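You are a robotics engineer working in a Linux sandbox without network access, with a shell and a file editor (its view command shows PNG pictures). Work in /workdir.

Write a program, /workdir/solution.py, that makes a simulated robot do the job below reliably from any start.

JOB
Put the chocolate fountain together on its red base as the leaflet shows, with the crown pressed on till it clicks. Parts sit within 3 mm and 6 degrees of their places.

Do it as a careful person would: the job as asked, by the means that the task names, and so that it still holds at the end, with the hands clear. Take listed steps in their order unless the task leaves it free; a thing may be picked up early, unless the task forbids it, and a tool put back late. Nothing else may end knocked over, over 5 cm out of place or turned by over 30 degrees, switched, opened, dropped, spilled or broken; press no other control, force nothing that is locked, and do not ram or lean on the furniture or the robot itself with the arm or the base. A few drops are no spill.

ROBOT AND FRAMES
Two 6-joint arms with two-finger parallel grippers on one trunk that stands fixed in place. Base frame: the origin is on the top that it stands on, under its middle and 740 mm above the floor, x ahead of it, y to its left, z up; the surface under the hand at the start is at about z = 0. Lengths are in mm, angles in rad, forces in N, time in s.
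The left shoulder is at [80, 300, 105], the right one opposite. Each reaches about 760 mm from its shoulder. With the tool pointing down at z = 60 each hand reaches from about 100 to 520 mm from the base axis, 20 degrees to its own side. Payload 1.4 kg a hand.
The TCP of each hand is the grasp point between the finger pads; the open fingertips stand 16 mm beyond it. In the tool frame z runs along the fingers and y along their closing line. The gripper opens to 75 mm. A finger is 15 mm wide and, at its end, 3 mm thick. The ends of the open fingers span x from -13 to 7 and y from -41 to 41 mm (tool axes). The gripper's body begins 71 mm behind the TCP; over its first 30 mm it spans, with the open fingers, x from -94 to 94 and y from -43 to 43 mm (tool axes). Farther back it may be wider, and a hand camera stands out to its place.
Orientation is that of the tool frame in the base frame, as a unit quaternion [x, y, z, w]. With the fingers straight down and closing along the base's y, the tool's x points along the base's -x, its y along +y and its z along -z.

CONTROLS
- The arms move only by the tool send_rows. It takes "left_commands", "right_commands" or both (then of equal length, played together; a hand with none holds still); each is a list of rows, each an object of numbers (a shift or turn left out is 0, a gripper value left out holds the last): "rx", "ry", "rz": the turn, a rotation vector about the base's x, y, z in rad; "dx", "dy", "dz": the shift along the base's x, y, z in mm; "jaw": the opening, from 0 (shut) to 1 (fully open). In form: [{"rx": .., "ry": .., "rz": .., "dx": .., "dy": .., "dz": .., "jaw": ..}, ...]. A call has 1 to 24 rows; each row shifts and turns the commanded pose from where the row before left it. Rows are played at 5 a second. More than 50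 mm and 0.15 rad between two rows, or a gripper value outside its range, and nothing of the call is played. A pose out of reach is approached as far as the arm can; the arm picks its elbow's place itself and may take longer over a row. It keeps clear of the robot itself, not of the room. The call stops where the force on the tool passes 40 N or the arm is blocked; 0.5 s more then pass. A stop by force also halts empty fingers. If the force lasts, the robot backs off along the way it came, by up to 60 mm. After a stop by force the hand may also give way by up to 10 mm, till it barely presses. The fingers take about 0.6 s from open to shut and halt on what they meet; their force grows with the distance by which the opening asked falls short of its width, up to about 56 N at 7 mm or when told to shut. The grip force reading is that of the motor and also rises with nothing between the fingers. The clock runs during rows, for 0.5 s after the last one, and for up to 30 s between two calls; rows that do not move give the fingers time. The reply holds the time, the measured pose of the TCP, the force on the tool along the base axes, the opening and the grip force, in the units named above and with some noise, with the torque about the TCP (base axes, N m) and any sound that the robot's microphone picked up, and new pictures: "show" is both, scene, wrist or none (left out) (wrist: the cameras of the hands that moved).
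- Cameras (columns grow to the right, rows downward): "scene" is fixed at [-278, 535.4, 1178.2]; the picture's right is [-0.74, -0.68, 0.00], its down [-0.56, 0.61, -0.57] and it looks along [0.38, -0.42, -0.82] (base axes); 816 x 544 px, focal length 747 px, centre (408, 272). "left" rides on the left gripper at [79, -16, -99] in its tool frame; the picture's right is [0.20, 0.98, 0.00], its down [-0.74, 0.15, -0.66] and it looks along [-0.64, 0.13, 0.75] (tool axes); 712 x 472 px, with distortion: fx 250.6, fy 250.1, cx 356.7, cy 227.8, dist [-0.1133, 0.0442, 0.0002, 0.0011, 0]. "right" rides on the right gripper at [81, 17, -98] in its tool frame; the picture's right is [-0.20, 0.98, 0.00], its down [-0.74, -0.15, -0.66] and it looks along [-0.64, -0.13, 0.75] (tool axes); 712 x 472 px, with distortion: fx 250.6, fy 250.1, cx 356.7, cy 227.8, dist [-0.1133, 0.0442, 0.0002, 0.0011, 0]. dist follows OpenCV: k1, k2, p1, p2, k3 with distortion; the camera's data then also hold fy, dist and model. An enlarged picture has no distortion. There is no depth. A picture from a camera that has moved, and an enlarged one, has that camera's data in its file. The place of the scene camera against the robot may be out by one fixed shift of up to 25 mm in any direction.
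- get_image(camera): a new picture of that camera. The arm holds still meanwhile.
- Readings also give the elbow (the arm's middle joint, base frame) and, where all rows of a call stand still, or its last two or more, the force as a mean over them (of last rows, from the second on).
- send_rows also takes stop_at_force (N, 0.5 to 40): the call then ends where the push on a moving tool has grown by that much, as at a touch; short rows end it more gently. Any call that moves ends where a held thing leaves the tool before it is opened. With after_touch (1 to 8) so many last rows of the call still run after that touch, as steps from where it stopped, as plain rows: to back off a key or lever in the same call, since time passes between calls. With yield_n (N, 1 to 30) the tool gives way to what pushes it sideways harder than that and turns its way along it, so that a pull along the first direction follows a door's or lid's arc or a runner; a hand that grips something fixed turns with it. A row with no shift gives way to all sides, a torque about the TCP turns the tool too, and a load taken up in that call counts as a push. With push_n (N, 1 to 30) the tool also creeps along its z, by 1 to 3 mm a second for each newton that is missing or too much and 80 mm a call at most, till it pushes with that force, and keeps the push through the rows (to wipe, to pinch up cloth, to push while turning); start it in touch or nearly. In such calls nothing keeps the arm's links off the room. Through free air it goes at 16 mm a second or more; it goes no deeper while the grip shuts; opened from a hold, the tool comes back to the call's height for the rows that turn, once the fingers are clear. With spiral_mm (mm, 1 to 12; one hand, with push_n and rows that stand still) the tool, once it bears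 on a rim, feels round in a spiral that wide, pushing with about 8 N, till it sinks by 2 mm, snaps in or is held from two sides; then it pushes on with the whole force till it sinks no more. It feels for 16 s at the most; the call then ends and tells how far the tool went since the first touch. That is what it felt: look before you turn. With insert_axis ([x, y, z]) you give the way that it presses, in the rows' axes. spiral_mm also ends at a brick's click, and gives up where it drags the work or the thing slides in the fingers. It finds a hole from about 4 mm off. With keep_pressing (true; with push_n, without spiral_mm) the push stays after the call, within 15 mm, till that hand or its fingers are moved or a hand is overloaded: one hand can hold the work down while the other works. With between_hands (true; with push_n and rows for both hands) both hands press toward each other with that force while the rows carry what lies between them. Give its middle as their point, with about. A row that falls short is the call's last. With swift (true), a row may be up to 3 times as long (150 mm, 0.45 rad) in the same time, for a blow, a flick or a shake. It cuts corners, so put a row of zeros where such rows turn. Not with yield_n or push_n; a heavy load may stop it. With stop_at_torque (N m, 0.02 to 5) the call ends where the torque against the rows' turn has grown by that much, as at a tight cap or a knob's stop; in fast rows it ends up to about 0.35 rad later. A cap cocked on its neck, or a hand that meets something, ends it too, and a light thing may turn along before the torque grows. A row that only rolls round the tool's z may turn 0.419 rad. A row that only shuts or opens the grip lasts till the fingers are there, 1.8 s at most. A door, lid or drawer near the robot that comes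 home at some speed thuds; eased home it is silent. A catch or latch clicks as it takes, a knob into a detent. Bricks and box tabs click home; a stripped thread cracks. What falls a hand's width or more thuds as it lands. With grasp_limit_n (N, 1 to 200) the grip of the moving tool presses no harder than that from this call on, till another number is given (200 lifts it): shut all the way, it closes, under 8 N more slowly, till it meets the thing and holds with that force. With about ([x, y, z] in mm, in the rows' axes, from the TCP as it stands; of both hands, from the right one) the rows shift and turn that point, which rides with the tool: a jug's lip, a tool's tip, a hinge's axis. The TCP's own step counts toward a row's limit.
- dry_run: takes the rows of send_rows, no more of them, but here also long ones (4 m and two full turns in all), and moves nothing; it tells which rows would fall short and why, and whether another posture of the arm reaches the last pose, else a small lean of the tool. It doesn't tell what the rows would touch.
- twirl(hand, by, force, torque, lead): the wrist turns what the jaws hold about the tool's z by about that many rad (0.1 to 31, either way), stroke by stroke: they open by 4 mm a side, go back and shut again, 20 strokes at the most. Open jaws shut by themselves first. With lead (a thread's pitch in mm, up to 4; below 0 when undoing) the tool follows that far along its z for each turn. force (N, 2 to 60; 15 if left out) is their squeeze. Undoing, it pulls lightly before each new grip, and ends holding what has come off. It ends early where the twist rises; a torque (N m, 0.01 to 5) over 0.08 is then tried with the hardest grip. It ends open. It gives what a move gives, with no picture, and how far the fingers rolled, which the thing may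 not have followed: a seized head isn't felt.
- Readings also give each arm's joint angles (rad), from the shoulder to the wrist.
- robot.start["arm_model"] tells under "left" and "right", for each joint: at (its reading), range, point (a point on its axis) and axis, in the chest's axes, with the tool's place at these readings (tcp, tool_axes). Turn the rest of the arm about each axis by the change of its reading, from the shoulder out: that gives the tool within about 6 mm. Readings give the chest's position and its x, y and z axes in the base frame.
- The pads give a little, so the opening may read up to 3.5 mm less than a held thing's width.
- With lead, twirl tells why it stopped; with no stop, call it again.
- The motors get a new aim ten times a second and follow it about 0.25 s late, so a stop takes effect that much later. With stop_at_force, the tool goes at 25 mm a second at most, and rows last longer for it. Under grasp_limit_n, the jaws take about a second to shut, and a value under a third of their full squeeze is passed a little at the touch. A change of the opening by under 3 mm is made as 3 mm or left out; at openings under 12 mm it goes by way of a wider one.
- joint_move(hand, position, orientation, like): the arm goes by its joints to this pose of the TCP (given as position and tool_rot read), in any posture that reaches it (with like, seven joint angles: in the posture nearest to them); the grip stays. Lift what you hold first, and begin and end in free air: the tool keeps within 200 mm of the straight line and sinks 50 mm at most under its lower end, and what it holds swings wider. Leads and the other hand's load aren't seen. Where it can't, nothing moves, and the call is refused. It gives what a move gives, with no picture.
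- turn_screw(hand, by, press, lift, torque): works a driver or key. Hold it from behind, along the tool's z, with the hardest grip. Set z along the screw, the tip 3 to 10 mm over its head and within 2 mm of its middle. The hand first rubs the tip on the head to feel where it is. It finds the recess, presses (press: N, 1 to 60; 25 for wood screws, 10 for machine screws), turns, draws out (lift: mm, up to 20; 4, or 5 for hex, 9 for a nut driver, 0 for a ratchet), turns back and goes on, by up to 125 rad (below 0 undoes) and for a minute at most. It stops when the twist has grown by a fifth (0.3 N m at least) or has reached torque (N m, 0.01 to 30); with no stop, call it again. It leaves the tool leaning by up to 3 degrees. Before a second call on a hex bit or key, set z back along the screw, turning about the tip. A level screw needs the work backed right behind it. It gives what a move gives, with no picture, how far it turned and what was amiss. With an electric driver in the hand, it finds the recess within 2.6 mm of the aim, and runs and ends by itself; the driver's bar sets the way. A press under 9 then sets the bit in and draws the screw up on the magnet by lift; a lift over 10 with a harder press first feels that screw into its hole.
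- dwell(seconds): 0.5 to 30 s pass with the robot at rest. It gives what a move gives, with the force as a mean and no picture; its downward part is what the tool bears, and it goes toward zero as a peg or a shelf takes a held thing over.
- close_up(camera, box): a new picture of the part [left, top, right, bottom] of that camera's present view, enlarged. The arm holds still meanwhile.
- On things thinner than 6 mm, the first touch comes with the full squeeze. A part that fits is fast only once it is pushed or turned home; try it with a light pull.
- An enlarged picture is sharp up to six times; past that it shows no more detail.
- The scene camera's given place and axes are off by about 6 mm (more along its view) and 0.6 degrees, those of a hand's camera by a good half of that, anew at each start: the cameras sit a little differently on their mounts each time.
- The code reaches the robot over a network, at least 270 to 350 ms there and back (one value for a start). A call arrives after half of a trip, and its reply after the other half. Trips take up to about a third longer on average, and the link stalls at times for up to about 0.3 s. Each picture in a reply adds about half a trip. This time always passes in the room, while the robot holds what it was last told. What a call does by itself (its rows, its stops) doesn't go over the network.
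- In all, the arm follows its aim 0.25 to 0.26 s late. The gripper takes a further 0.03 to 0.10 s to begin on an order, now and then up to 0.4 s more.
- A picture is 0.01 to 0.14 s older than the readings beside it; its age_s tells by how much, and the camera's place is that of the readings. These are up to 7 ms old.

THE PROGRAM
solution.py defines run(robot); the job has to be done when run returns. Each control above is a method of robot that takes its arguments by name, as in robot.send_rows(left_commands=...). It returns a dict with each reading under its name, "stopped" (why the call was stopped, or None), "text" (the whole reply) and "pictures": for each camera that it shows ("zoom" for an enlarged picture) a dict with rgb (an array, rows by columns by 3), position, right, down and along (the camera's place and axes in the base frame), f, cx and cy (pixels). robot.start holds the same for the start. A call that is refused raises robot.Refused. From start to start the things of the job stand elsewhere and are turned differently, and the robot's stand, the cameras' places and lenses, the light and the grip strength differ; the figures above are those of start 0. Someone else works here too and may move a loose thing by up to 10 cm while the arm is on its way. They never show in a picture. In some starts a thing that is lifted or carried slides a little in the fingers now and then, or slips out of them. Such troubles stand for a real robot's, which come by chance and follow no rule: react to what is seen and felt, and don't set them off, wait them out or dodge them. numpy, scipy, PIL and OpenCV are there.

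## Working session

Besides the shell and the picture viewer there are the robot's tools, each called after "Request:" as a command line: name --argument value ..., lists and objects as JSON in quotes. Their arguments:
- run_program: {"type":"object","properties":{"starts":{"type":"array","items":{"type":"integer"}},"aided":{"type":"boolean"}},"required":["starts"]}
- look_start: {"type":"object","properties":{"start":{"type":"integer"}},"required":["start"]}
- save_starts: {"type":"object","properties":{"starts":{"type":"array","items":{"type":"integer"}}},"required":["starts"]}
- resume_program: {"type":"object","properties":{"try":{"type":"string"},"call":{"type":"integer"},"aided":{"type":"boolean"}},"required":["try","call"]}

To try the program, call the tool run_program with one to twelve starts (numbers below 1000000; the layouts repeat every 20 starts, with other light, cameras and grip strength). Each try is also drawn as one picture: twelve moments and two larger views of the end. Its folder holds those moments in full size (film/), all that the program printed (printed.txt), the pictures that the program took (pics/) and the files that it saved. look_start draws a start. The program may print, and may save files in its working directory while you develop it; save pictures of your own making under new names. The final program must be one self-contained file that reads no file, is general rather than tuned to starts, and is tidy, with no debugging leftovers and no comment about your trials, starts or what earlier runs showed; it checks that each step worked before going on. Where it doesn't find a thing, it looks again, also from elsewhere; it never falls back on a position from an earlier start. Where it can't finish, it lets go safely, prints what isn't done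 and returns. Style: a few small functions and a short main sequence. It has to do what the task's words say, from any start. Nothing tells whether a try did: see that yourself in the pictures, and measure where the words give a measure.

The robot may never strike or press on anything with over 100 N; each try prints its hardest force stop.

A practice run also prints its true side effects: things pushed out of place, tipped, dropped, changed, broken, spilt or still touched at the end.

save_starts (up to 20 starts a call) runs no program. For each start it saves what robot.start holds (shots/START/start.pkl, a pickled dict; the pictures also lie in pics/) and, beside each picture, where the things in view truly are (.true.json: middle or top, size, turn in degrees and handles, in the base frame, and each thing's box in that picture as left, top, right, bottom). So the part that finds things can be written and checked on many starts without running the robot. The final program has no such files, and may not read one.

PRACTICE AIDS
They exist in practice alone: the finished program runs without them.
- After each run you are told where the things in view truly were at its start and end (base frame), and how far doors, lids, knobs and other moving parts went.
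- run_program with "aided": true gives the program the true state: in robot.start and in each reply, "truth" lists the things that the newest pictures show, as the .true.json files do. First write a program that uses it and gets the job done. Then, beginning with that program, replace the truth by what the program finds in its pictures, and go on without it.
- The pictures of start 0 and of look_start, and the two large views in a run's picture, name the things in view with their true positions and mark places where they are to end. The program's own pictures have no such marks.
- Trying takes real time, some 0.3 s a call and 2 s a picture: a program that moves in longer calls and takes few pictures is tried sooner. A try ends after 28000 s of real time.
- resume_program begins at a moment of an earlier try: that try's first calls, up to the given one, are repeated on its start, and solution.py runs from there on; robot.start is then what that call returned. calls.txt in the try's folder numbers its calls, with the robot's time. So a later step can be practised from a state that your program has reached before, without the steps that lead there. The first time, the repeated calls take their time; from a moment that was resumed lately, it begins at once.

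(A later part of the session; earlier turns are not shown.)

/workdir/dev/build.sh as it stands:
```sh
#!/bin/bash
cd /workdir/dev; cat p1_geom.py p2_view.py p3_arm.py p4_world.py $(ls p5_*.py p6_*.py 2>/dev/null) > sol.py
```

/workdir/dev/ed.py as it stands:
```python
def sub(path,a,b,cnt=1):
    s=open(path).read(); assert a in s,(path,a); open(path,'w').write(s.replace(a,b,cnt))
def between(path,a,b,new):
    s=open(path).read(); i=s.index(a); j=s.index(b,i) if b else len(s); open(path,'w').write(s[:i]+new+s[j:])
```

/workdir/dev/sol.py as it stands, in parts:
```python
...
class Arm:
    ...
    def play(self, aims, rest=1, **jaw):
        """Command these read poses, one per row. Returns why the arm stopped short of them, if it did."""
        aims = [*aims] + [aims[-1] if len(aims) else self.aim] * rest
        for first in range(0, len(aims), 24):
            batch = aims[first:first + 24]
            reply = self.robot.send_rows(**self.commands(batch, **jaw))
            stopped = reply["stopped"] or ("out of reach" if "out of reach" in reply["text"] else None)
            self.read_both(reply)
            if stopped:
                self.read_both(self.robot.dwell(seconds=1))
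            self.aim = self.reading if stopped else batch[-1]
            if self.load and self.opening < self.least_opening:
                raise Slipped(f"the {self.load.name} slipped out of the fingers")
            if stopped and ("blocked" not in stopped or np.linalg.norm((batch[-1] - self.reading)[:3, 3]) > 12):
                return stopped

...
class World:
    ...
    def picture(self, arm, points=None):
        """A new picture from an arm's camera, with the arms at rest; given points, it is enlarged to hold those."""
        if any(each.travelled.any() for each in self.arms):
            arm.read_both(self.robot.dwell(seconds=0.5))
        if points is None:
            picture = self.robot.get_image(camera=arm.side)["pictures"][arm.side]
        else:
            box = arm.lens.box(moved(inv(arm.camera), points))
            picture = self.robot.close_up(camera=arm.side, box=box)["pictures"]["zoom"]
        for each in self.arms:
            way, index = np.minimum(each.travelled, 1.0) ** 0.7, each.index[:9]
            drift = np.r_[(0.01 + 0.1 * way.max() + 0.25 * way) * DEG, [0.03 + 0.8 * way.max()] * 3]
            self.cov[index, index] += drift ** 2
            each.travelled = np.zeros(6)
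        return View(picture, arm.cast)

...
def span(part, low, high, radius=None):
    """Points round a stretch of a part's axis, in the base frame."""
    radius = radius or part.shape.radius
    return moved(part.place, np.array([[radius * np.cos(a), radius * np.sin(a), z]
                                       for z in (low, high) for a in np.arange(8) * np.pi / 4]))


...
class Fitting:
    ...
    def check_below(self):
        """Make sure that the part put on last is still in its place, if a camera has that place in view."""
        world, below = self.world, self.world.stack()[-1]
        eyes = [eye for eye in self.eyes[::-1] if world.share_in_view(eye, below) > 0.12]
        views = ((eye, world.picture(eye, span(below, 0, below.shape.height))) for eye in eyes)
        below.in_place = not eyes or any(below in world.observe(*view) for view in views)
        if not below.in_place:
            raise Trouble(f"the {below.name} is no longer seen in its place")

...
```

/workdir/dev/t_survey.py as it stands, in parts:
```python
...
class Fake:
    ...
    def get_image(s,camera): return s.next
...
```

View /workdir/dev/ends_043.png

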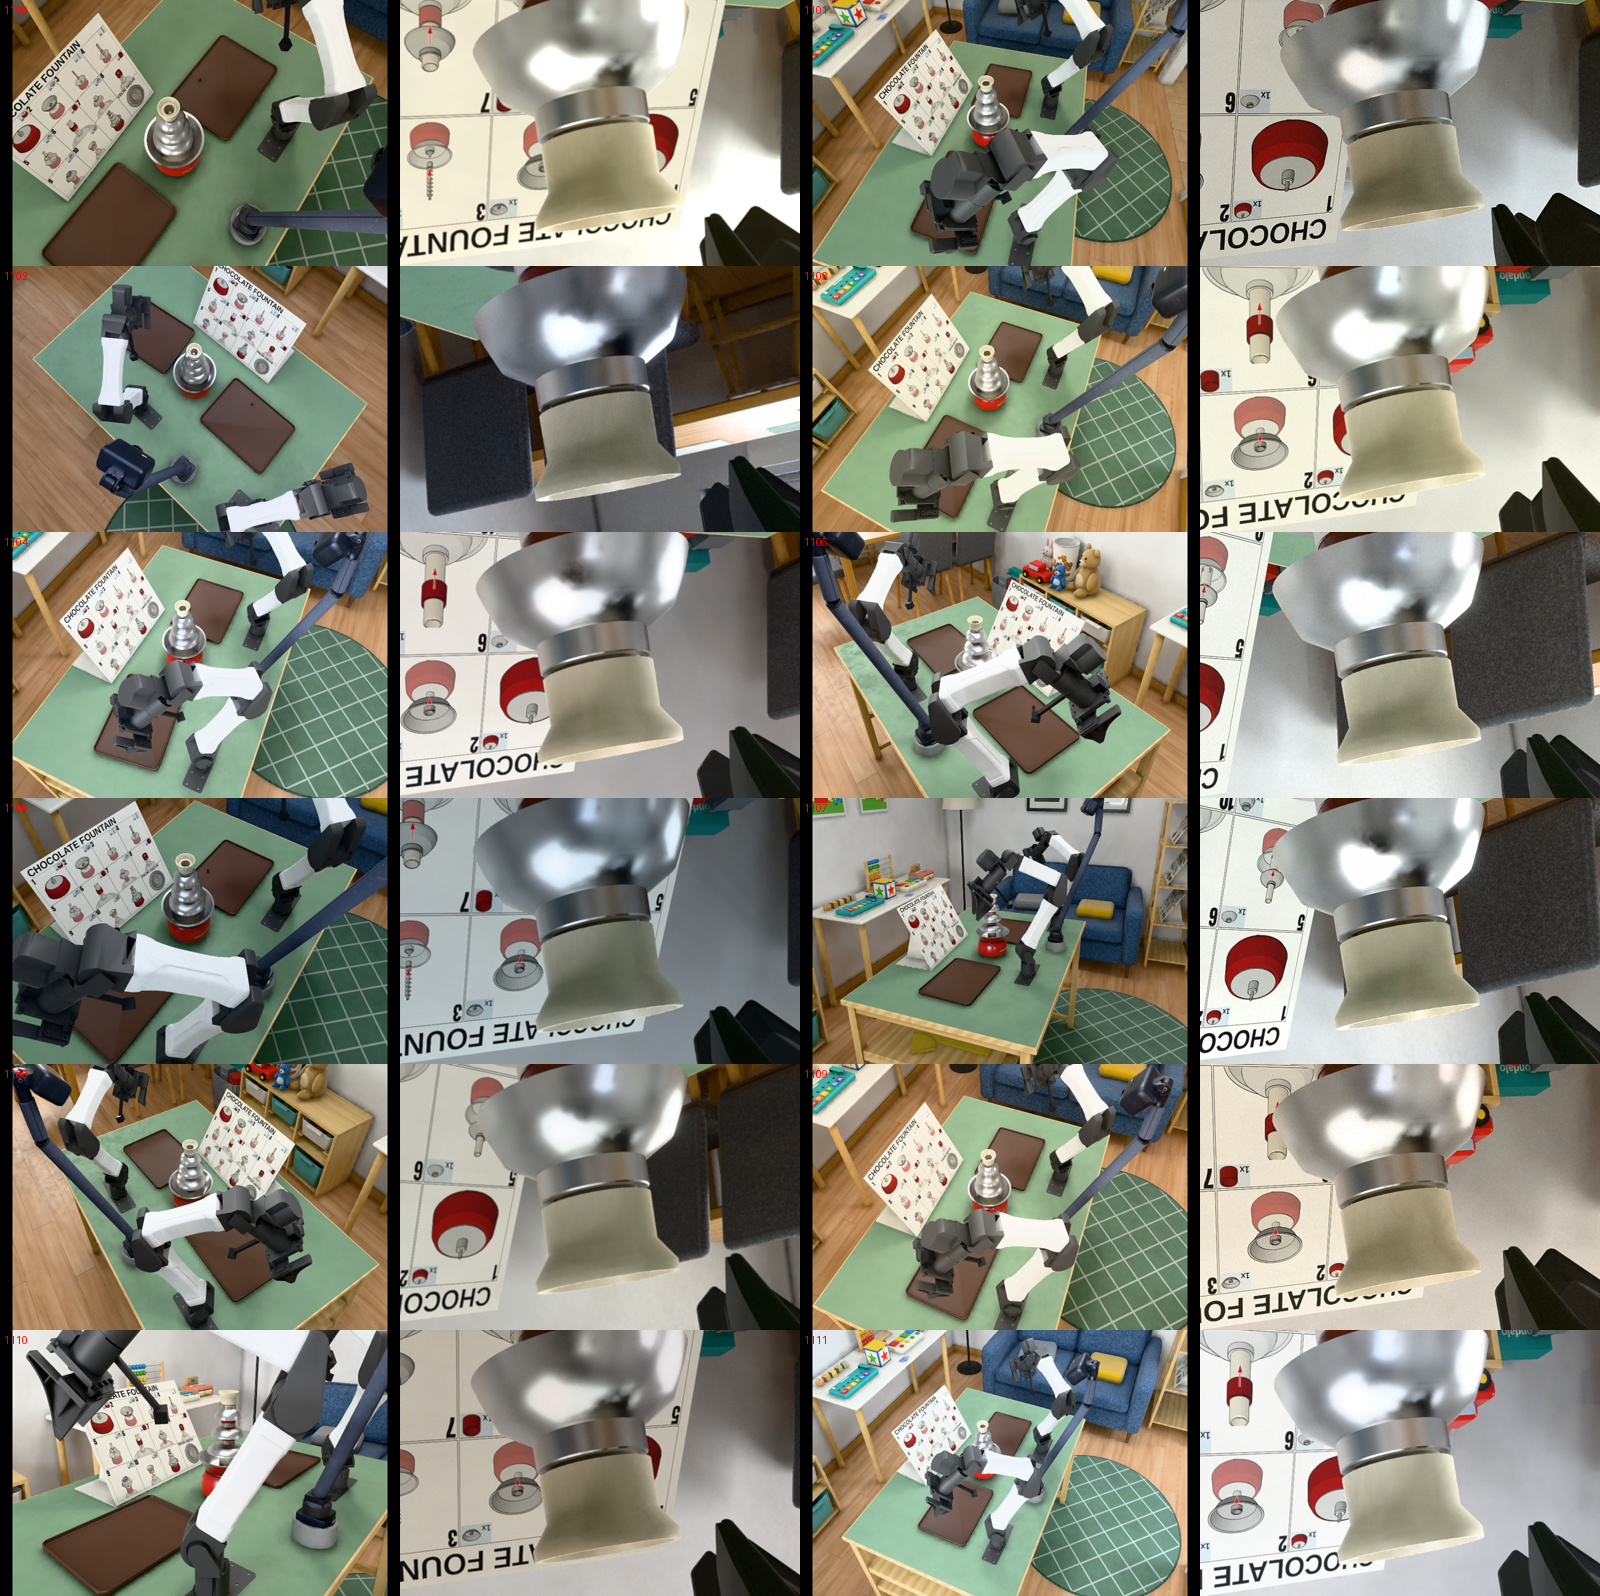

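Request:
run_program --starts '[1112,1113,1114,1115,1116,1117,1118,1119,1122,1125,1127,1130]'

```text
start 1112: the program ran to its end; ended at 1169 s after 786 calls; force stops 0; side effects: none; picture: runs/044_start1112/film.png
truly, at the start (base frame, mm): red fountain base middle [290.0, -50.0, 54.0], turned -90.0 degrees; steel fountain basin middle [312.0, 190.0, 24.0], turned -178.0 degrees; white spiral auger middle [375.0, -290.0, 88.0], turned 180.0 degrees; cream fountain tower middle [375.0, -213.0, 100.0], turned -180.0 degrees; large steel tier middle [260.0, -403.0, 22.0], turned -180.0 degrees; red spacer sleeve middle [375.0, -365.0, 20.0], turned -180.0 degrees; middle steel tier middle [258.0, -250.0, 22.0], turned -180.0 degrees; red spacer sleeve middle [375.0, -438.0, 20.0], turned 180.0 degrees; small steel tier middle [362.0, 351.0, 22.0], turned -178.0 degrees; cream fountain crown middle [247.0, 348.0, 20.0], turned -178.0 degrees; brown basin tray middle [310.0, 250.0, 7.0], turned -178.0 degrees; brown tower tray middle [300.0, -325.0, 12.0], turned -180.0 degrees; fountain leaflet middle [566.0, -90.0, 133.0], turned -95.0 degrees
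truly, at the end (base frame, mm): red fountain base middle [290.0, -50.0, 54.0], turned -90.0 degrees; steel fountain basin middle [290.0, -51.0, 89.0], turned 149.0 degrees; cream fountain tower middle [291.0, -51.0, 169.0], turned -179.0 degrees; large steel tier middle [291.0, -52.0, 138.0], turned -154.0 degrees; middle steel tier middle [291.0, -52.0, 184.0], turned 173.0 degrees; small steel tier middle [291.0, -51.0, 230.0], turned 85.0 degrees; cream fountain crown middle [291.0, -51.0, 264.0], turned 71.0 degrees; brown tower tray middle [300.0, -325.0, 12.0], turned 180.0 degrees; brown basin tray middle [310.0, 250.0, 7.0], turned -178.0 degrees
The fountain is put together.

start 1113: the program ran to its end; ended at 1284 s after 846 calls; force stops 0; side effects: none; picture: runs/044_start1113/film.png
truly, at the start (base frame, mm): red fountain base middle [290.0, 200.0, 54.0], turned -90.0 degrees; steel fountain basin middle [337.0, 452.0, 24.0], turned -171.0 degrees; white spiral auger middle [375.0, -40.0, 88.0], turned 180.0 degrees; cream fountain tower middle [375.0, 37.0, 100.0], turned -180.0 degrees; large steel tier middle [260.0, -153.0, 22.0], turned -180.0 degrees; red spacer sleeve middle [375.0, -115.0, 20.0], turned -180.0 degrees; middle steel tier middle [258.0, 0.0, 22.0], turned -180.0 degrees; red spacer sleeve middle [375.0, -188.0, 20.0], turned 180.0 degrees; small steel tier middle [366.0, 619.0, 22.0], turned -171.0 degrees; cream fountain crown middle [253.0, 601.0, 20.0], turned -171.0 degrees; fountain leaflet middle [586.0, 154.0, 133.0], turned -90.0 degrees; brown basin tray middle [328.0, 511.0, 7.0], turned -171.0 degrees; brown tower tray middle [300.0, -75.0, 12.0], turned -180.0 degrees
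truly, at the end (base frame, mm): red fountain base middle [290.0, 200.0, 54.0], turned -90.0 degrees; steel fountain basin middle [289.0, 200.0, 89.0], turned 109.0 degrees; cream fountain tower middle [289.0, 200.0, 169.0], turned 138.0 degrees; large steel tier middle [288.0, 201.0, 138.0], turned 171.0 degrees; red spacer sleeve middle [288.0, 201.0, 216.0], turned -177.0 degrees; middle steel tier middle [288.0, 201.0, 184.0], turned -177.0 degrees; red spacer sleeve middle [288.0, 201.0, 170.0], turned -138.0 degrees; small steel tier middle [288.0, 200.0, 230.0], turned 98.0 degrees; cream fountain crown middle [289.0, 200.0, 264.0], turned 111.0 degrees; brown basin tray middle [328.0, 511.0, 7.0], turned -171.0 degrees
The fountain is put together.

start 1114: the program ran to its end; ended at 1177 s after 796 calls; force stops 0; side effects: none; picture: runs/044_start1114/film.png
truly, at the start (base frame, mm): red fountain base middle [290.0, -50.0, 54.0], turned -90.0 degrees; steel fountain basin middle [300.0, 165.0, 24.0], turned 180.0 degrees; white spiral auger middle [375.0, -290.0, 88.0], turned 180.0 degrees; cream fountain tower middle [375.0, -213.0, 100.0], turned -180.0 degrees; large steel tier middle [260.0, -403.0, 22.0], turned -180.0 degrees; red spacer sleeve middle [375.0, -365.0, 20.0], turned -180.0 degrees; middle steel tier middle [258.0, -250.0, 22.0], turned -180.0 degrees; red spacer sleeve middle [375.0, -438.0, 20.0], turned 180.0 degrees; small steel tier middle [355.0, 325.0, 22.0], turned -180.0 degrees; cream fountain crown middle [240.0, 325.0, 20.0], turned 180.0 degrees; brown tower tray middle [300.0, -325.0, 12.0], turned -180.0 degrees; brown basin tray middle [300.0, 225.0, 7.0], turned -180.0 degrees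; fountain leaflet middle [562.0, -58.0, 133.0], turned -90.0 degrees
truly, at the end (base frame, mm): red fountain base middle [290.0, -50.0, 54.0], turned -90.0 degrees; steel fountain basin middle [290.0, -51.0, 89.0], turned 154.0 degrees; cream fountain tower middle [291.0, -51.0, 169.0], turned -179.0 degrees; large steel tier middle [292.0, -50.0, 138.0], turned -153.0 degrees; middle steel tier middle [292.0, -51.0, 184.0], turned -106.0 degrees; small steel tier middle [292.0, -50.0, 230.0], turned 89.0 degrees; cream fountain crown middle [291.0, -51.0, 264.0], turned 77.0 degrees; brown tower tray middle [301.0, -325.0, 12.0], turned 180.0 degrees; brown basin tray middle [300.0, 225.0, 7.0], turned -180.0 degrees
The fountain is put together.

start 1115: the program ran to its end; ended at 1181 s after 791 calls; force stops 0; side effects: none; picture: runs/044_start1115/film.png
truly, at the start (base frame, mm): red fountain base middle [290.0, 100.0, 54.0], turned -90.0 degrees; steel fountain basin middle [300.0, 315.0, 24.0], turned 180.0 degrees; white spiral auger middle [375.0, -140.0, 88.0], turned 180.0 degrees; cream fountain tower middle [375.0, -63.0, 100.0], turned -180.0 degrees; large steel tier middle [260.0, -253.0, 22.0], turned -180.0 degrees; red spacer sleeve middle [375.0, -215.0, 20.0], turned -180.0 degrees; middle steel tier middle [258.0, -100.0, 22.0], turned -180.0 degrees; red spacer sleeve middle [375.0, -288.0, 20.0], turned 180.0 degrees; small steel tier middle [355.0, 475.0, 22.0], turned -180.0 degrees; cream fountain crown middle [240.0, 475.0, 20.0], turned 180.0 degrees; brown basin tray middle [300.0, 375.0, 7.0], turned -180.0 degrees; fountain leaflet middle [572.0, 191.0, 133.0], turned -96.0 degrees; brown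 tower tray middle [300.0, -175.0, 12.0], turned -180.0 degrees
truly, at the end (base frame, mm): red fountain base middle [290.0, 100.0, 54.0], turned -90.0 degrees; steel fountain basin middle [291.0, 100.0, 89.0], turned 85.0 degrees; cream fountain tower middle [291.0, 100.0, 169.0], turned 128.0 degrees; large steel tier middle [292.0, 100.0, 138.0], turned 169.0 degrees; middle steel tier middle [292.0, 100.0, 184.0], turned -176.0 degrees; small steel tier middle [291.0, 100.0, 230.0], turned 106.0 degrees; cream fountain crown middle [291.0, 100.0, 264.0], turned 112.0 degrees; brown basin tray middle [300.0, 375.0, 7.0], turned 180.0 degrees; brown tower tray middle [300.0, -175.0, 12.0], turned 180.0 degrees; fountain leaflet middle [572.0, 191.0, 133.0], turned -96.0 degrees
The fountain is put together.

start 1116: the program ran to its end; ended at 1190 s after 754 calls; force stops 0; side effects: none; picture: runs/044_start1116/film.png
truly, at the start (base frame, mm): red fountain base middle [290.0, -50.0, 54.0], turned -90.0 degrees; steel fountain basin middle [318.0, 195.0, 24.0], turned -178.0 degrees; white spiral auger middle [375.0, -290.0, 88.0], turned 180.0 degrees; cream fountain tower middle [375.0, -213.0, 100.0], turned -180.0 degrees; large steel tier middle [260.0, -403.0, 22.0], turned -180.0 degrees; red spacer sleeve middle [375.0, -365.0, 20.0], turned -180.0 degrees; middle steel tier middle [258.0, -250.0, 22.0], turned -180.0 degrees; red spacer sleeve middle [375.0, -438.0, 20.0], turned 180.0 degrees; small steel tier middle [367.0, 357.0, 22.0], turned -178.0 degrees; cream fountain crown middle [252.0, 353.0, 20.0], turned -178.0 degrees; brown basin tray middle [316.0, 255.0, 7.0], turned -178.0 degrees; brown tower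 tray middle [300.0, -325.0, 12.0], turned -180.0 degrees; fountain leaflet middle [571.0, -70.0, 133.0], turned -93.0 degrees
truly, at the end (base frame, mm): red fountain base middle [290.0, -50.0, 54.0], turned -90.0 degrees; steel fountain basin middle [290.0, -51.0, 89.0], turned 135.0 degrees; cream fountain tower middle [290.0, -51.0, 169.0], turned -177.0 degrees; large steel tier middle [291.0, -51.0, 138.0], turned -164.0 degrees; middle steel tier middle [291.0, -51.0, 184.0], turned -107.0 degrees; small steel tier middle [291.0, -51.0, 230.0], turned 83.0 degrees; cream fountain crown middle [290.0, -51.0, 264.0], turned 69.0 degrees; brown tower tray middle [300.0, -325.0, 12.0], turned 180.0 degrees; brown basin tray middle [316.0, 255.0, 7.0], turned -178.0 degrees
The fountain is put together.

start 1117: the program ran to its end; ended at 1264 s after 785 calls; force stops 0; side effects: none; picture: runs/044_start1117/film.png
truly, at the start (base frame, mm): red fountain base middle [290.0, 150.0, 54.0], turned -90.0 degrees; steel fountain basin middle [301.0, 428.0, 24.0], turned -180.0 degrees; white spiral auger middle [375.0, -90.0, 88.0], turned 180.0 degrees; cream fountain tower middle [375.0, -13.0, 100.0], turned -180.0 degrees; large steel tier middle [260.0, -203.0, 22.0], turned -180.0 degrees; red spacer sleeve middle [375.0, -165.0, 20.0], turned -180.0 degrees; middle steel tier middle [258.0, -50.0, 22.0], turned -180.0 degrees; red spacer sleeve middle [375.0, -238.0, 20.0], turned 180.0 degrees; small steel tier middle [355.0, 589.0, 22.0], turned -180.0 degrees; cream fountain crown middle [240.0, 588.0, 20.0], turned -180.0 degrees; fountain leaflet middle [579.0, 197.0, 133.0], turned -83.0 degrees; brown tower tray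 middle [300.0, -125.0, 12.0], turned -180.0 degrees; brown basin tray middle [301.0, 488.0, 7.0], turned -180.0 degrees
truly, at the end (base frame, mm): red fountain base middle [290.0, 150.0, 54.0], turned -90.0 degrees; steel fountain basin middle [290.0, 149.0, 89.0], turned 140.0 degrees; cream fountain tower middle [290.0, 150.0, 169.0], turned 178.0 degrees; large steel tier middle [290.0, 150.0, 138.0], turned -147.0 degrees; middle steel tier middle [290.0, 150.0, 184.0], turned -167.0 degrees; small steel tier middle [290.0, 150.0, 230.0], turned 103.0 degrees; cream fountain crown middle [290.0, 150.0, 264.0], turned 91.0 degrees; brown basin tray middle [301.0, 488.0, 7.0], turned -180.0 degrees; brown tower tray middle [300.0, -125.0, 12.0], turned -180.0 degrees
The fountain is put together.

start 1118: the program ran to its end; ended at 1258 s after 812 calls; force stops 0; side effects: none; picture: runs/044_start1118/film.png
truly, at the start (base frame, mm): red fountain base middle [290.0, 150.0, 54.0], turned -90.0 degrees; steel fountain basin middle [307.0, 372.0, 24.0], turned 180.0 degrees; white spiral auger middle [375.0, -90.0, 88.0], turned 180.0 degrees; cream fountain tower middle [375.0, -13.0, 100.0], turned -180.0 degrees; large steel tier middle [260.0, -203.0, 22.0], turned -180.0 degrees; red spacer sleeve middle [375.0, -165.0, 20.0], turned -180.0 degrees; middle steel tier middle [258.0, -50.0, 22.0], turned -180.0 degrees; red spacer sleeve middle [375.0, -238.0, 20.0], turned 180.0 degrees; small steel tier middle [362.0, 532.0, 22.0], turned 180.0 degrees; cream fountain crown middle [247.0, 532.0, 20.0], turned 180.0 degrees; brown basin tray middle [307.0, 432.0, 7.0], turned 180.0 degrees; fountain leaflet middle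 [591.0, 207.0, 133.0], turned -94.0 degrees; brown tower tray middle [300.0, -125.0, 12.0], turned -180.0 degrees
truly, at the end (base frame, mm): red fountain base middle [290.0, 150.0, 54.0], turned -90.0 degrees; steel fountain basin middle [290.0, 150.0, 89.0], turned 79.0 degrees; cream fountain tower middle [290.0, 150.0, 169.0], turned 122.0 degrees; large steel tier middle [290.0, 150.0, 138.0], turned -102.0 degrees; middle steel tier middle [291.0, 150.0, 184.0], turned 178.0 degrees; small steel tier middle [290.0, 150.0, 230.0], turned 94.0 degrees; cream fountain crown middle [290.0, 150.0, 264.0], turned 97.0 degrees; brown basin tray middle [307.0, 432.0, 7.0], turned 180.0 degrees; brown tower tray middle [300.0, -125.0, 12.0], turned -180.0 degrees
The fountain is put together.

start 1119: the program ran to its end; ended at 1116 s after 771 calls; force stops 0; side effects: none; picture: runs/044_start1119/film.png
truly, at the start (base frame, mm): red fountain base middle [290.0, -50.0, 54.0], turned -90.0 degrees; steel fountain basin middle [319.0, 177.0, 24.0], turned -178.0 degrees; white spiral auger middle [375.0, -290.0, 88.0], turned 180.0 degrees; cream fountain tower middle [375.0, -213.0, 100.0], turned -180.0 degrees; large steel tier middle [260.0, -403.0, 22.0], turned -180.0 degrees; red spacer sleeve middle [375.0, -365.0, 20.0], turned -180.0 degrees; middle steel tier middle [258.0, -250.0, 22.0], turned -180.0 degrees; red spacer sleeve middle [375.0, -438.0, 20.0], turned 180.0 degrees; small steel tier middle [369.0, 339.0, 22.0], turned -178.0 degrees; cream fountain crown middle [254.0, 335.0, 20.0], turned -178.0 degrees; brown basin tray middle [317.0, 237.0, 7.0], turned -178.0 degrees; brown tower tray middle [300.0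, -325.0, 12.0], turned -180.0 degrees; fountain leaflet middle [593.0, -32.0, 133.0], turned -90.0 degrees
truly, at the end (base frame, mm): red fountain base middle [290.0, -50.0, 54.0], turned -90.0 degrees; steel fountain basin middle [290.0, -51.0, 89.0], turned 150.0 degrees; cream fountain tower middle [291.0, -51.0, 169.0], turned 179.0 degrees; large steel tier middle [291.0, -51.0, 138.0], turned -157.0 degrees; middle steel tier middle [291.0, -51.0, 184.0], turned -109.0 degrees; small steel tier middle [292.0, -50.0, 230.0], turned 87.0 degrees; cream fountain crown middle [291.0, -51.0, 264.0], turned 74.0 degrees; brown tower tray middle [300.0, -325.0, 12.0], turned 180.0 degrees; brown basin tray middle [317.0, 237.0, 7.0], turned -178.0 degrees
The fountain is put together.

start 1122: the program ran to its end; ended at 1240 s after 805 calls; force stops 0; side effects: none; picture: runs/044_start1122/film.png
truly, at the start (base frame, mm): red fountain base middle [290.0, 200.0, 54.0], turned -90.0 degrees; steel fountain basin middle [332.0, 430.0, 24.0], turned -173.0 degrees; white spiral auger middle [375.0, -40.0, 88.0], turned 180.0 degrees; cream fountain tower middle [375.0, 37.0, 100.0], turned -180.0 degrees; large steel tier middle [260.0, -153.0, 22.0], turned -180.0 degrees; red spacer sleeve middle [375.0, -115.0, 20.0], turned -180.0 degrees; middle steel tier middle [258.0, 0.0, 22.0], turned -180.0 degrees; red spacer sleeve middle [375.0, -188.0, 20.0], turned 180.0 degrees; small steel tier middle [368.0, 596.0, 22.0], turned -173.0 degrees; cream fountain crown middle [253.0, 582.0, 20.0], turned -173.0 degrees; fountain leaflet middle [583.0, 175.0, 133.0], turned -90.0 degrees; brown basin tray middle [325.0, 490.0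, 7.0], turned -173.0 degrees; brown tower tray middle [300.0, -75.0, 12.0], turned -180.0 degrees
truly, at the end (base frame, mm): red fountain base middle [290.0, 200.0, 54.0], turned -90.0 degrees; steel fountain basin middle [290.0, 199.0, 89.0], turned 171.0 degrees; cream fountain tower middle [291.0, 199.0, 169.0], turned 138.0 degrees; large steel tier middle [291.0, 199.0, 138.0], turned 173.0 degrees; middle steel tier middle [292.0, 198.0, 184.0], turned -136.0 degrees; small steel tier middle [290.0, 199.0, 230.0], turned 132.0 degrees; cream fountain crown middle [291.0, 199.0, 264.0], turned 112.0 degrees; brown basin tray middle [325.0, 490.0, 7.0], turned -173.0 degrees; brown tower tray middle [292.0, -82.0, 12.0], turned 179.0 degrees
the basin is no longer seen in its place
The fountain is put together.

start 1125: the program ran to its end; ended at 1236 s after 812 calls; force stops 0; side effects: none; picture: runs/044_start1125/film.png
truly, at the start (base frame, mm): red fountain base middle [290.0, 150.0, 54.0], turned -90.0 degrees; steel fountain basin middle [300.0, 365.0, 24.0], turned 180.0 degrees; white spiral auger middle [375.0, -90.0, 88.0], turned 180.0 degrees; cream fountain tower middle [375.0, -13.0, 100.0], turned -180.0 degrees; large steel tier middle [260.0, -203.0, 22.0], turned -180.0 degrees; red spacer sleeve middle [375.0, -165.0, 20.0], turned -180.0 degrees; middle steel tier middle [258.0, -50.0, 22.0], turned -180.0 degrees; red spacer sleeve middle [375.0, -238.0, 20.0], turned 180.0 degrees; small steel tier middle [355.0, 525.0, 22.0], turned -180.0 degrees; cream fountain crown middle [240.0, 525.0, 20.0], turned 180.0 degrees; brown basin tray middle [300.0, 425.0, 7.0], turned -180.0 degrees; fountain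 leaflet middle [558.0, 132.0, 133.0], turned -90.0 degrees; brown tower tray middle [300.0, -125.0, 12.0], turned -180.0 degrees
truly, at the end (base frame, mm): red fountain base middle [290.0, 150.0, 54.0], turned -90.0 degrees; steel fountain basin middle [290.0, 150.0, 89.0], turned 81.0 degrees; cream fountain tower middle [290.0, 150.0, 169.0], turned 132.0 degrees; large steel tier middle [291.0, 150.0, 138.0], turned -172.0 degrees; middle steel tier middle [291.0, 151.0, 184.0], turned 155.0 degrees; small steel tier middle [291.0, 150.0, 230.0], turned 110.0 degrees; cream fountain crown middle [290.0, 150.0, 264.0], turned 97.0 degrees; brown basin tray middle [300.0, 425.0, 7.0], turned 180.0 degrees; brown tower tray middle [301.0, -125.0, 12.0], turned -180.0 degrees
the middle tier slipped out of the fingers
The fountain is put together.

start 1127: the program ran to its end; ended at 1219 s after 794 calls; force stops 0; side effects: none; picture: runs/044_start1127/film.png
truly, at the start (base frame, mm): red fountain base middle [290.0, 150.0, 54.0], turned -90.0 degrees; steel fountain basin middle [307.0, 397.0, 24.0], turned 178.0 degrees; white spiral auger middle [375.0, -90.0, 88.0], turned 180.0 degrees; cream fountain tower middle [375.0, -13.0, 100.0], turned -180.0 degrees; large steel tier middle [260.0, -203.0, 22.0], turned -180.0 degrees; red spacer sleeve middle [375.0, -165.0, 20.0], turned -180.0 degrees; middle steel tier middle [258.0, -50.0, 22.0], turned -180.0 degrees; red spacer sleeve middle [375.0, -238.0, 20.0], turned 180.0 degrees; small steel tier middle [369.0, 554.0, 22.0], turned 178.0 degrees; cream fountain crown middle [254.0, 559.0, 20.0], turned 178.0 degrees; fountain leaflet middle [583.0, 219.0, 133.0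], turned -88.0 degrees; brown basin tray middle [309.0, 457.0, 7.0], turned 178.0 degrees; brown tower tray middle [300.0, -125.0, 12.0], turned -180.0 degrees
truly, at the end (base frame, mm): red fountain base middle [290.0, 150.0, 54.0], turned -90.0 degrees; steel fountain basin middle [289.0, 150.0, 89.0], turned 112.0 degrees; white spiral auger middle [290.0, 150.0, 173.0], turned -149.0 degrees; cream fountain tower middle [289.0, 150.0, 169.0], turned 120.0 degrees; large steel tier middle [290.0, 150.0, 138.0], turned -101.0 degrees; middle steel tier middle [290.0, 150.0, 184.0], turned -170.0 degrees; small steel tier middle [290.0, 151.0, 230.0], turned 104.0 degrees; cream fountain crown middle [289.0, 150.0, 264.0], turned 91.0 degrees; brown basin tray middle [309.0, 457.0, 7.0], turned 178.0 degrees; brown tower tray middle [301.0, -125.0, 12.0], turned -180.0 degrees; fountain leaflet middle [583.0, 219.0, 133.0], turned -88.0 degrees
The fountain is put together.

start 1130: the program ran to its end; ended at 1144 s after 770 calls; force stops 0; side effects: none; picture: runs/044_start1130/film.png
truly, at the start (base frame, mm): red fountain base middle [290.0, -50.0, 54.0], turned -90.0 degrees; steel fountain basin middle [312.0, 222.0, 24.0], turned 180.0 degrees; white spiral auger middle [375.0, -290.0, 88.0], turned 180.0 degrees; cream fountain tower middle [375.0, -213.0, 100.0], turned -180.0 degrees; large steel tier middle [260.0, -403.0, 22.0], turned -180.0 degrees; red spacer sleeve middle [375.0, -365.0, 20.0], turned -180.0 degrees; middle steel tier middle [258.0, -250.0, 22.0], turned -180.0 degrees; red spacer sleeve middle [375.0, -438.0, 20.0], turned 180.0 degrees; small steel tier middle [369.0, 381.0, 22.0], turned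 180.0 degrees; cream fountain crown middle [254.0, 382.0, 20.0], turned 180.0 degrees; brown basin tray middle [313.0, 282.0, 7.0], turned 180.0 degrees; brown tower tray middle [300.0, -325.0, 12.0], turned -180.0 degrees; fountain leaflet middle [569.0, 17.0, 133.0], turned -86.0 degrees; yellow t-shirt middle [345.0, 245.0, -223.0], its own corners (two of the hem, then the upper outer ends) [[140.0, 396.0, -223.0], [140.0, 94.0, -222.0], [446.0, 15.0, -222.0], [446.0, 475.0, -222.0]], the middle of its top edge [525.0, 245.0, -223.0], 100% lying open
truly, at the end (base frame, mm): red fountain base middle [290.0, -50.0, 54.0], turned -90.0 degrees; steel fountain basin middle [290.0, -51.0, 89.0], turned 120.0 degrees; cream fountain tower middle [290.0, -50.0, 169.0], turned -179.0 degrees; large steel tier middle [290.0, -50.0, 138.0], turned -156.0 degrees; middle steel tier middle [290.0, -50.0, 184.0], turned -108.0 degrees; red spacer sleeve middle [290.0, -51.0, 216.0], turned -110.0 degrees; small steel tier middle [290.0, -51.0, 230.0], turned 87.0 degrees; cream fountain crown middle [290.0, -50.0, 264.0], turned 59.0 degrees; brown tower tray middle [300.0, -325.0, 12.0], turned 180.0 degrees; brown basin tray middle [313.0, 282.0, 7.0], turned 180.0 degrees
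The fountain is put together.
```

View /workdir/runs/044_start1122/film.png

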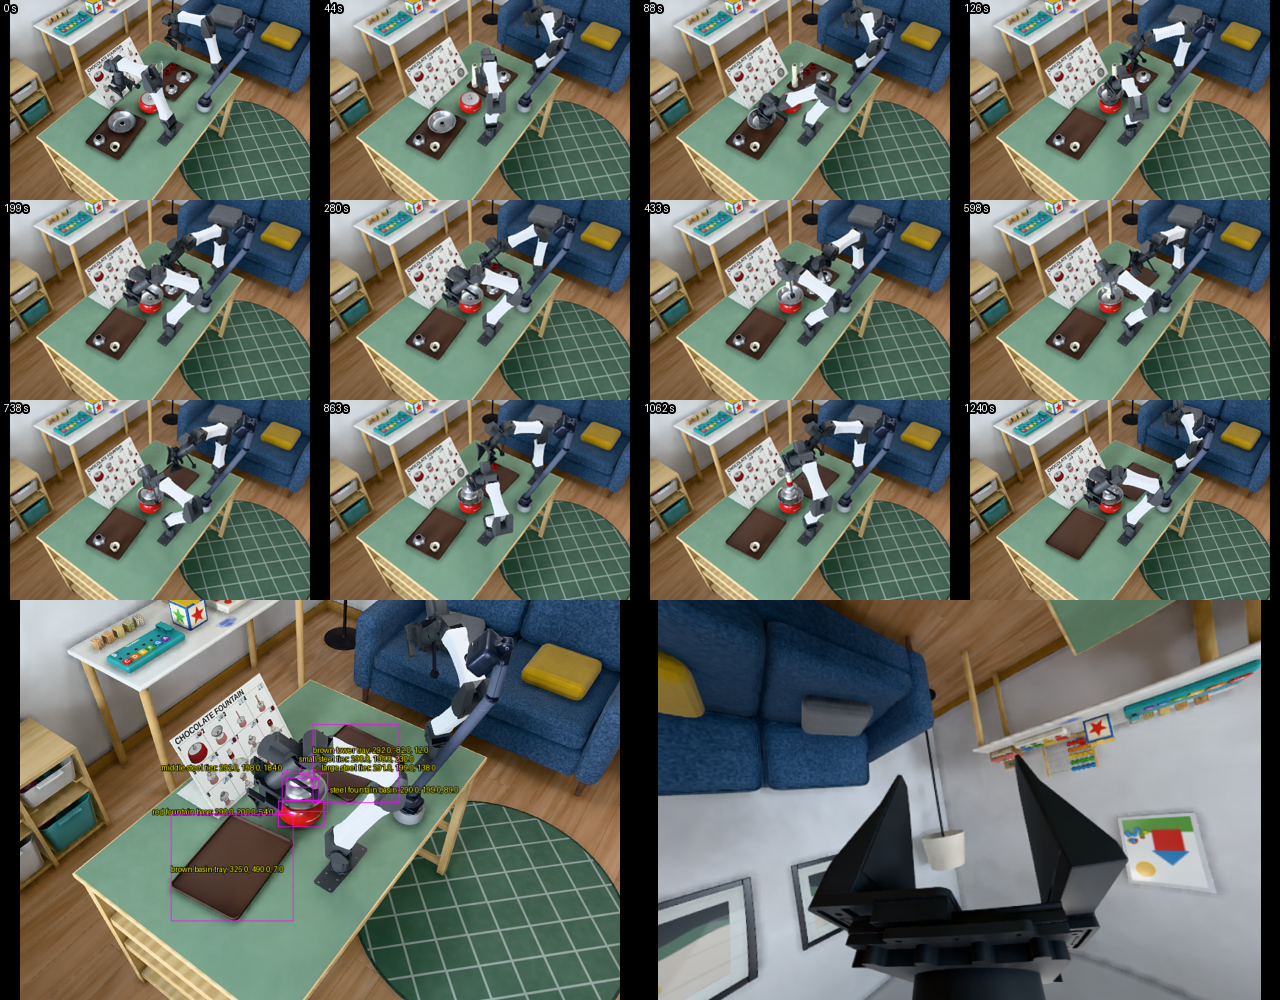

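```bash
cd /workdir/runs/044_start1122; ls; sed -n 95,260p calls.txt | awk '{printf "%s:%s:%s  ", $1,$2,$4} END{print ""}' | sed 's/send_rows/s/g; s/dry_run/dry/g; s/get_image/IMG/g; s/close_up/ZOOM/g; s/dwell/dw/g'; ls pics | grep png | sed -n 20,70p | tr '\n' ' '
```

```text
calls.txt
film
film.png
pics
printed.txt
solution.py
95:146.2:ZOOM  96:148.2:s  97:149.6:s  98:151.1:s  99:152.3:s  100:155.4:s  101:158.7:s  102:160.0:dw  103:160.3:ZOOM  104:161.1:ZOOM  105:162.0:dry  106:165.6:s  107:167.5:s  108:167.8:dry  109:171.6:s  110:173.0:dw  111:173.3:IMG  112:175.8:s  113:177.1:dw  114:177.4:ZOOM  115:179.6:s  116:180.9:dw  117:181.2:ZOOM  118:182.9:s  119:185.0:s  120:188.2:s  121:189.5:dw  122:189.8:ZOOM  123:191.1:dry  124:191.4:dry  125:197.1:s  126:198.7:s  127:200.1:dw  128:200.4:ZOOM  129:202.2:dry  130:203.7:s  131:205.1:s  132:205.4:dry  133:207.3:s  134:208.7:s  135:210.2:s  136:212.0:s  137:212.4:dry  138:216.1:s  139:217.5:dw  140:217.8:IMG  141:218.7:ZOOM  142:219.8:ZOOM  143:221.6:s  144:222.9:s  145:224.2:dw  146:224.6:ZOOM  147:225.5:ZOOM  148:227.1:dry  149:230.7:s  150:231.1:dry  151:231.4:dry  152:237.0:s  153:239.8:s  154:241.3:s  155:242.9:s  156:244.6:s  157:246.2:s  158:248.1:s  159:249.7:s  160:251.2:s  161:252.6:s  162:254.4:s  163:257.7:s  164:258.1:dry  165:260.9:s  166:262.3:dw  167:262.6:IMG  168:265.0:s  169:266.5:s  170:267.7:s  171:269.0:dw  172:269.4:ZOOM  173:271.6:s  174:273.0:s  175:274.2:s  176:275.6:dw  177:275.9:ZOOM  178:277.6:s  179:279.7:s  180:282.9:s  181:284.2:dw  182:284.6:ZOOM  183:285.8:dry  184:286.2:dry  185:291.8:s  186:293.4:s  187:294.8:dw  188:295.1:ZOOM  189:296.3:dry  190:296.6:dry  191:298.5:s  192:298.9:dry  193:302.7:s  194:304.1:dw  195:304.4:IMG  196:305.4:ZOOM  197:306.5:ZOOM  198:307.4:ZOOM  199:309.7:s  200:311.4:s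  201:313.0:s  202:314.2:s  203:315.6:dw  204:315.9:ZOOM  205:317.7:ZOOM  206:319.6:s  207:321.1:s  208:322.5:s  209:323.7:s  210:325.0:s  211:326.2:s  212:327.7:s  213:329.1:s  214:330.4:dw  215:330.8:ZOOM  216:332.5:ZOOM  217:334.6:s  218:336.1:s  219:337.5:s  220:338.8:s  221:341.0:s  222:343.6:s  223:345.0:dw  224:345.3:ZOOM  225:346.2:ZOOM  226:347.2:dry  227:352.8:s  228:355.0:s  229:356.9:s  230:357.3:dry  231:357.6:dry  232:363.3:s  233:364.7:s  234:366.0:dw  235:366.4:IMG  236:368.8:s  237:370.1:dw  238:370.4:ZOOM  239:372.4:s  240:373.7:dw  241:374.1:ZOOM  242:375.7:s  243:377.5:s  244:380.7:s  245:382.1:dw  246:382.4:ZOOM  247:383.6:dry  248:384.0:dry  249:384.5:dry  250:389.8:s  251:391.1:dw  252:391.4:ZOOM  253:392.6:dry  254:394.2:s  255:395.6:s  256:396.0:dry  257:399.6:s  258:401.4:s  259:401.9:dry  260:407.5:s  
059_zoom.png 063_zoom.png 069_zoom.png 074_zoom.png 084_right.png 085_zoom.png 086_zoom.png 088_zoom.png 100_zoom.png 101_zoom.png 116_zoom.png 117_zoom.png 127_zoom.png 128_zoom.png 136_right.png 140_zoom.png 143_zoom.png 149_zoom.png 156_zoom.png 169_left.png 170_zoom.png 171_zoom.png 176_zoom.png 177_zoom.png 199_right.png 205_zoom.png 210_zoom.png 216_zoom.png 223_zoom.png 230_left.png 231_zoom.png 232_zoom.png 233_zoom.png 240_zoom.png 241_zoom.png 252_zoom.png 253_zoom.png 261_zoom.png 262_zoom.png 274_left.png 277_zoom.png 280_zoom.png 285_zoom.png 292_zoom.png 303_right.png 305_zoom.png 306_zoom.png 310_zoom.png 322_zoom.png 323_zoom.png 333_zoom.png 
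```

```bash
cd /workdir/runs/044_start1122/pics; python3 - <<'E'
from PIL import Image, ImageDraw
names=['136_right','143_zoom','149_zoom','156_zoom','169_left','170_zoom','171_zoom','176_zoom','177_zoom','199_right','210_zoom','216_zoom']
W,H=474,314
im=Image.new('RGB',(3*W,4*H))
for k,n in enumerate(names):
    x,y=(k%3)*W,(k//3)*H
    im.paste(Image.open(n+'.png').convert('RGB').resize((W,H)),(x,y)); ImageDraw.Draw(im).text((x+4,y+4),n,fill=(255,0,255))
im.save('/workdir/dev/m_1122.png')
E
```

```text
(no output)
```

View /workdir/dev/m_1122.png

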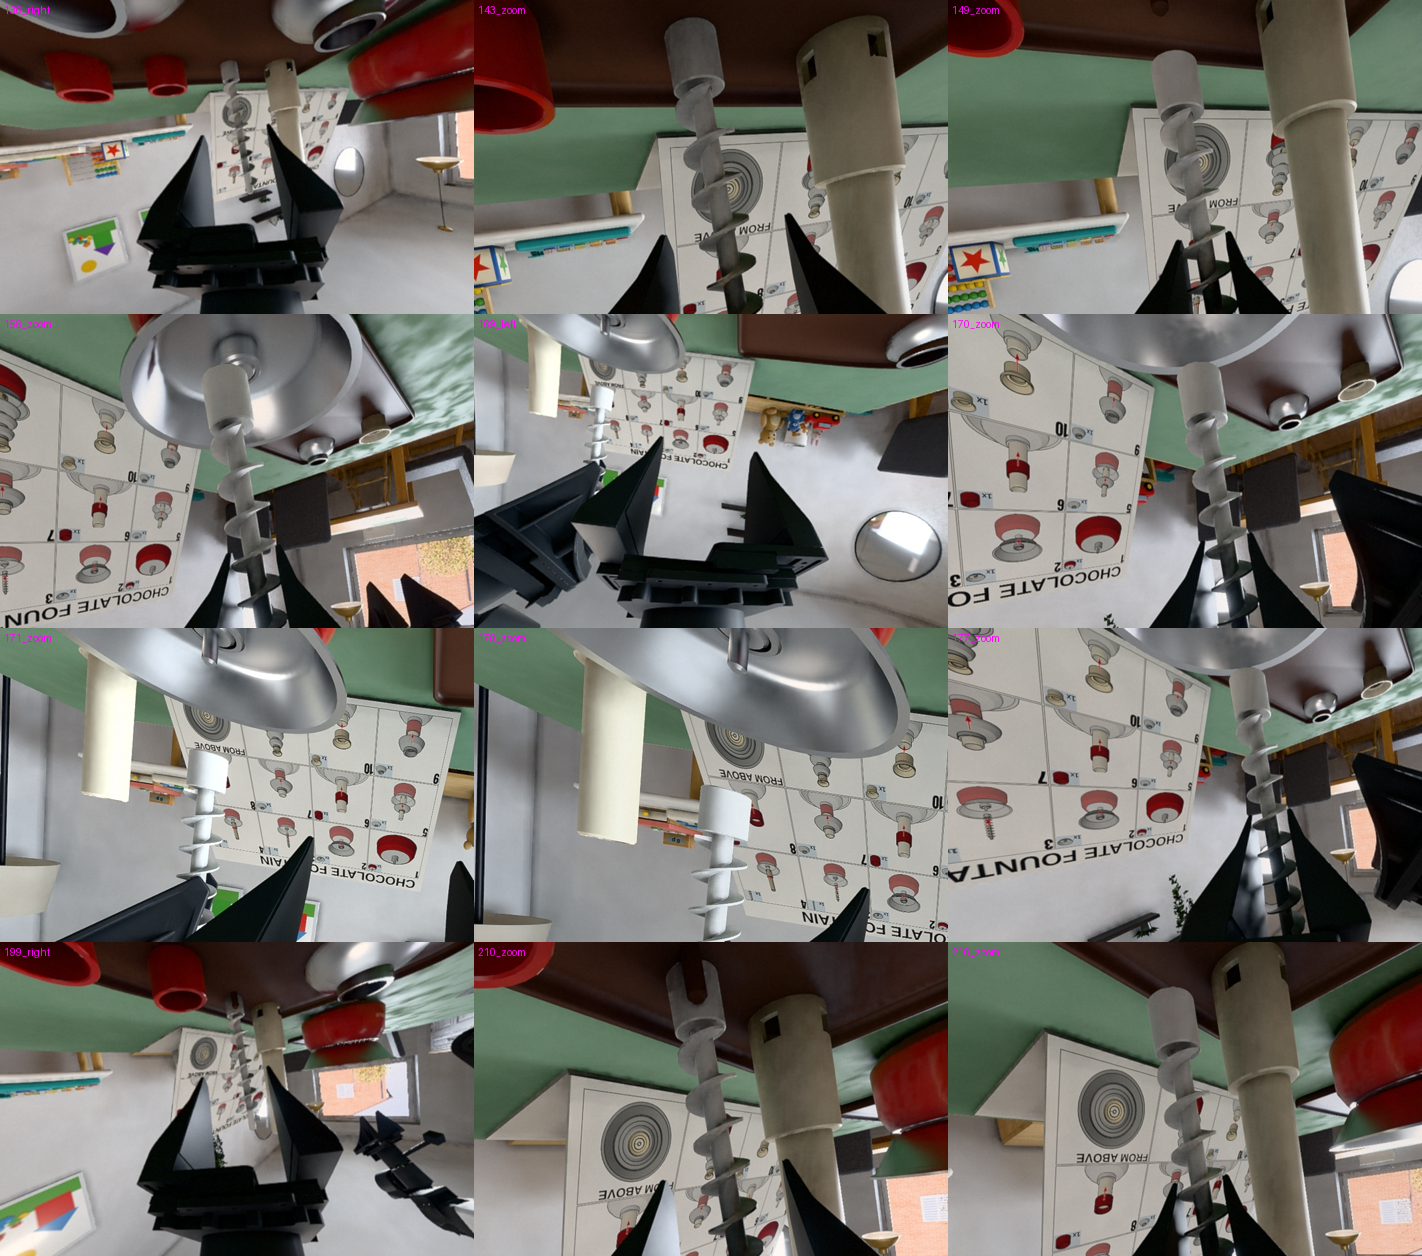

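```bash
cd /workdir; cp solution.py dev/final_v12.py; mkdir -p dev/old/v12; cp dev/p*.py dev/sol.py dev/old/v12/; cat > solution.py <<'E'
def run(robot):
    seen = {}
    for reply in [robot.start] + [robot.get_image(camera=c) for c in ("scene", "left", "right")]:
        for x in reply.get("truth") or []:
            seen[x["name"], round(x["centre"][2])] = x
    for x in seen.values():
        print(x["name"], x["centre"], x.get("tilt"))
E
```

```text
(no output)
```

Request:
resume_program --try "044_start1122" --call 805 --aided true

```text
start 1122: the program ran to its end; ended at 1241 s after 3 calls; force stops 0; side effects: none; picture: runs/045_start1122/film.png
truly, at the start (base frame, mm): red fountain base middle [290.0, 200.0, 54.0], turned -90.0 degrees; steel fountain basin middle [332.0, 430.0, 24.0], turned -173.0 degrees; white spiral auger middle [375.0, -40.0, 88.0], turned 180.0 degrees; cream fountain tower middle [375.0, 37.0, 100.0], turned -180.0 degrees; large steel tier middle [260.0, -153.0, 22.0], turned -180.0 degrees; red spacer sleeve middle [375.0, -115.0, 20.0], turned -180.0 degrees; middle steel tier middle [258.0, 0.0, 22.0], turned -180.0 degrees; red spacer sleeve middle [375.0, -188.0, 20.0], turned 180.0 degrees; small steel tier middle [368.0, 596.0, 22.0], turned -173.0 degrees; cream fountain crown middle [253.0, 582.0, 20.0], turned -173.0 degrees; fountain leaflet middle [583.0, 175.0, 133.0], turned -90.0 degrees; brown basin tray middle [325.0, 490.0, 7.0], turned -173.0 degrees; brown tower tray middle [300.0, -75.0, 12.0], turned -180.0 degrees
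truly, at the end (base frame, mm): red fountain base middle [290.0, 200.0, 54.0], turned -90.0 degrees; steel fountain basin middle [290.0, 199.0, 89.0], turned 171.0 degrees; large steel tier middle [291.0, 199.0, 138.0], turned 173.0 degrees; middle steel tier middle [292.0, 198.0, 184.0], turned -136.0 degrees; small steel tier middle [290.0, 199.0, 230.0], turned 132.0 degrees; brown basin tray middle [325.0, 490.0, 7.0], turned -173.0 degrees; brown tower tray middle [292.0, -82.0, 12.0], turned 179.0 degrees
red fountain base [290.0, 200.0, 54.0] 0
steel fountain basin [290.0, 199.0, 89.0] 0
white spiral auger [290.0, 200.0, 173.0] 0
cream fountain tower [291.0, 199.0, 169.0] 0
large steel tier [291.0, 199.0, 138.0] 0
red spacer sleeve [291.0, 198.0, 170.0] 0
middle steel tier [292.0, 198.0, 184.0] 0
red spacer sleeve [291.0, 199.0, 216.0] 0
small steel tier [290.0, 199.0, 230.0] 0
cream fountain crown [291.0, 199.0, 264.0] 0
brown basin tray [325.0, 490.0, 7.0] 0
brown tower tray [292.0, -82.0, 12.0] 0
```

```bash
cd /workdir; cp dev/final_v12.py solution.py; md5sum solution.py
```

```text
afa012b2ed43b8acd71133870dd8abd8  solution.py
```

```bash
cd /workdir/dev; md5sum ../solution.py sol.py; python3 - <<'E'
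from ed import sub
sub('p6_job.py','''        views = ((eye, world.picture(eye, span(below, 0, below.shape.height))) for eye in eyes)
''','''        framings = span(below, 0, below.shape.height), None
        views = ((eye, world.picture(eye, points)) for points, eye in product(framings, eyes))
''')
E
bash build.sh; diff final_v12.py sol.py; awk 'length>120' sol.py | wc -l; cp sol.py ../solution.py; cd ..; python3 -B -c "import solution; print('imports ok')"; md5sum solution.py
```

```text
afa012b2ed43b8acd71133870dd8abd8  ../solution.py
afa012b2ed43b8acd71133870dd8abd8  sol.py
1422c1422,1423
<         views = ((eye, world.picture(eye, span(below, 0, below.shape.height))) for eye in eyes)
---
>         framings = span(below, 0, below.shape.height), None
>         views = ((eye, world.picture(eye, points)) for points, eye in product(framings, eyes))
0
imports ok
179049c4960fa41452b4fcdb7579e385  solution.py
```

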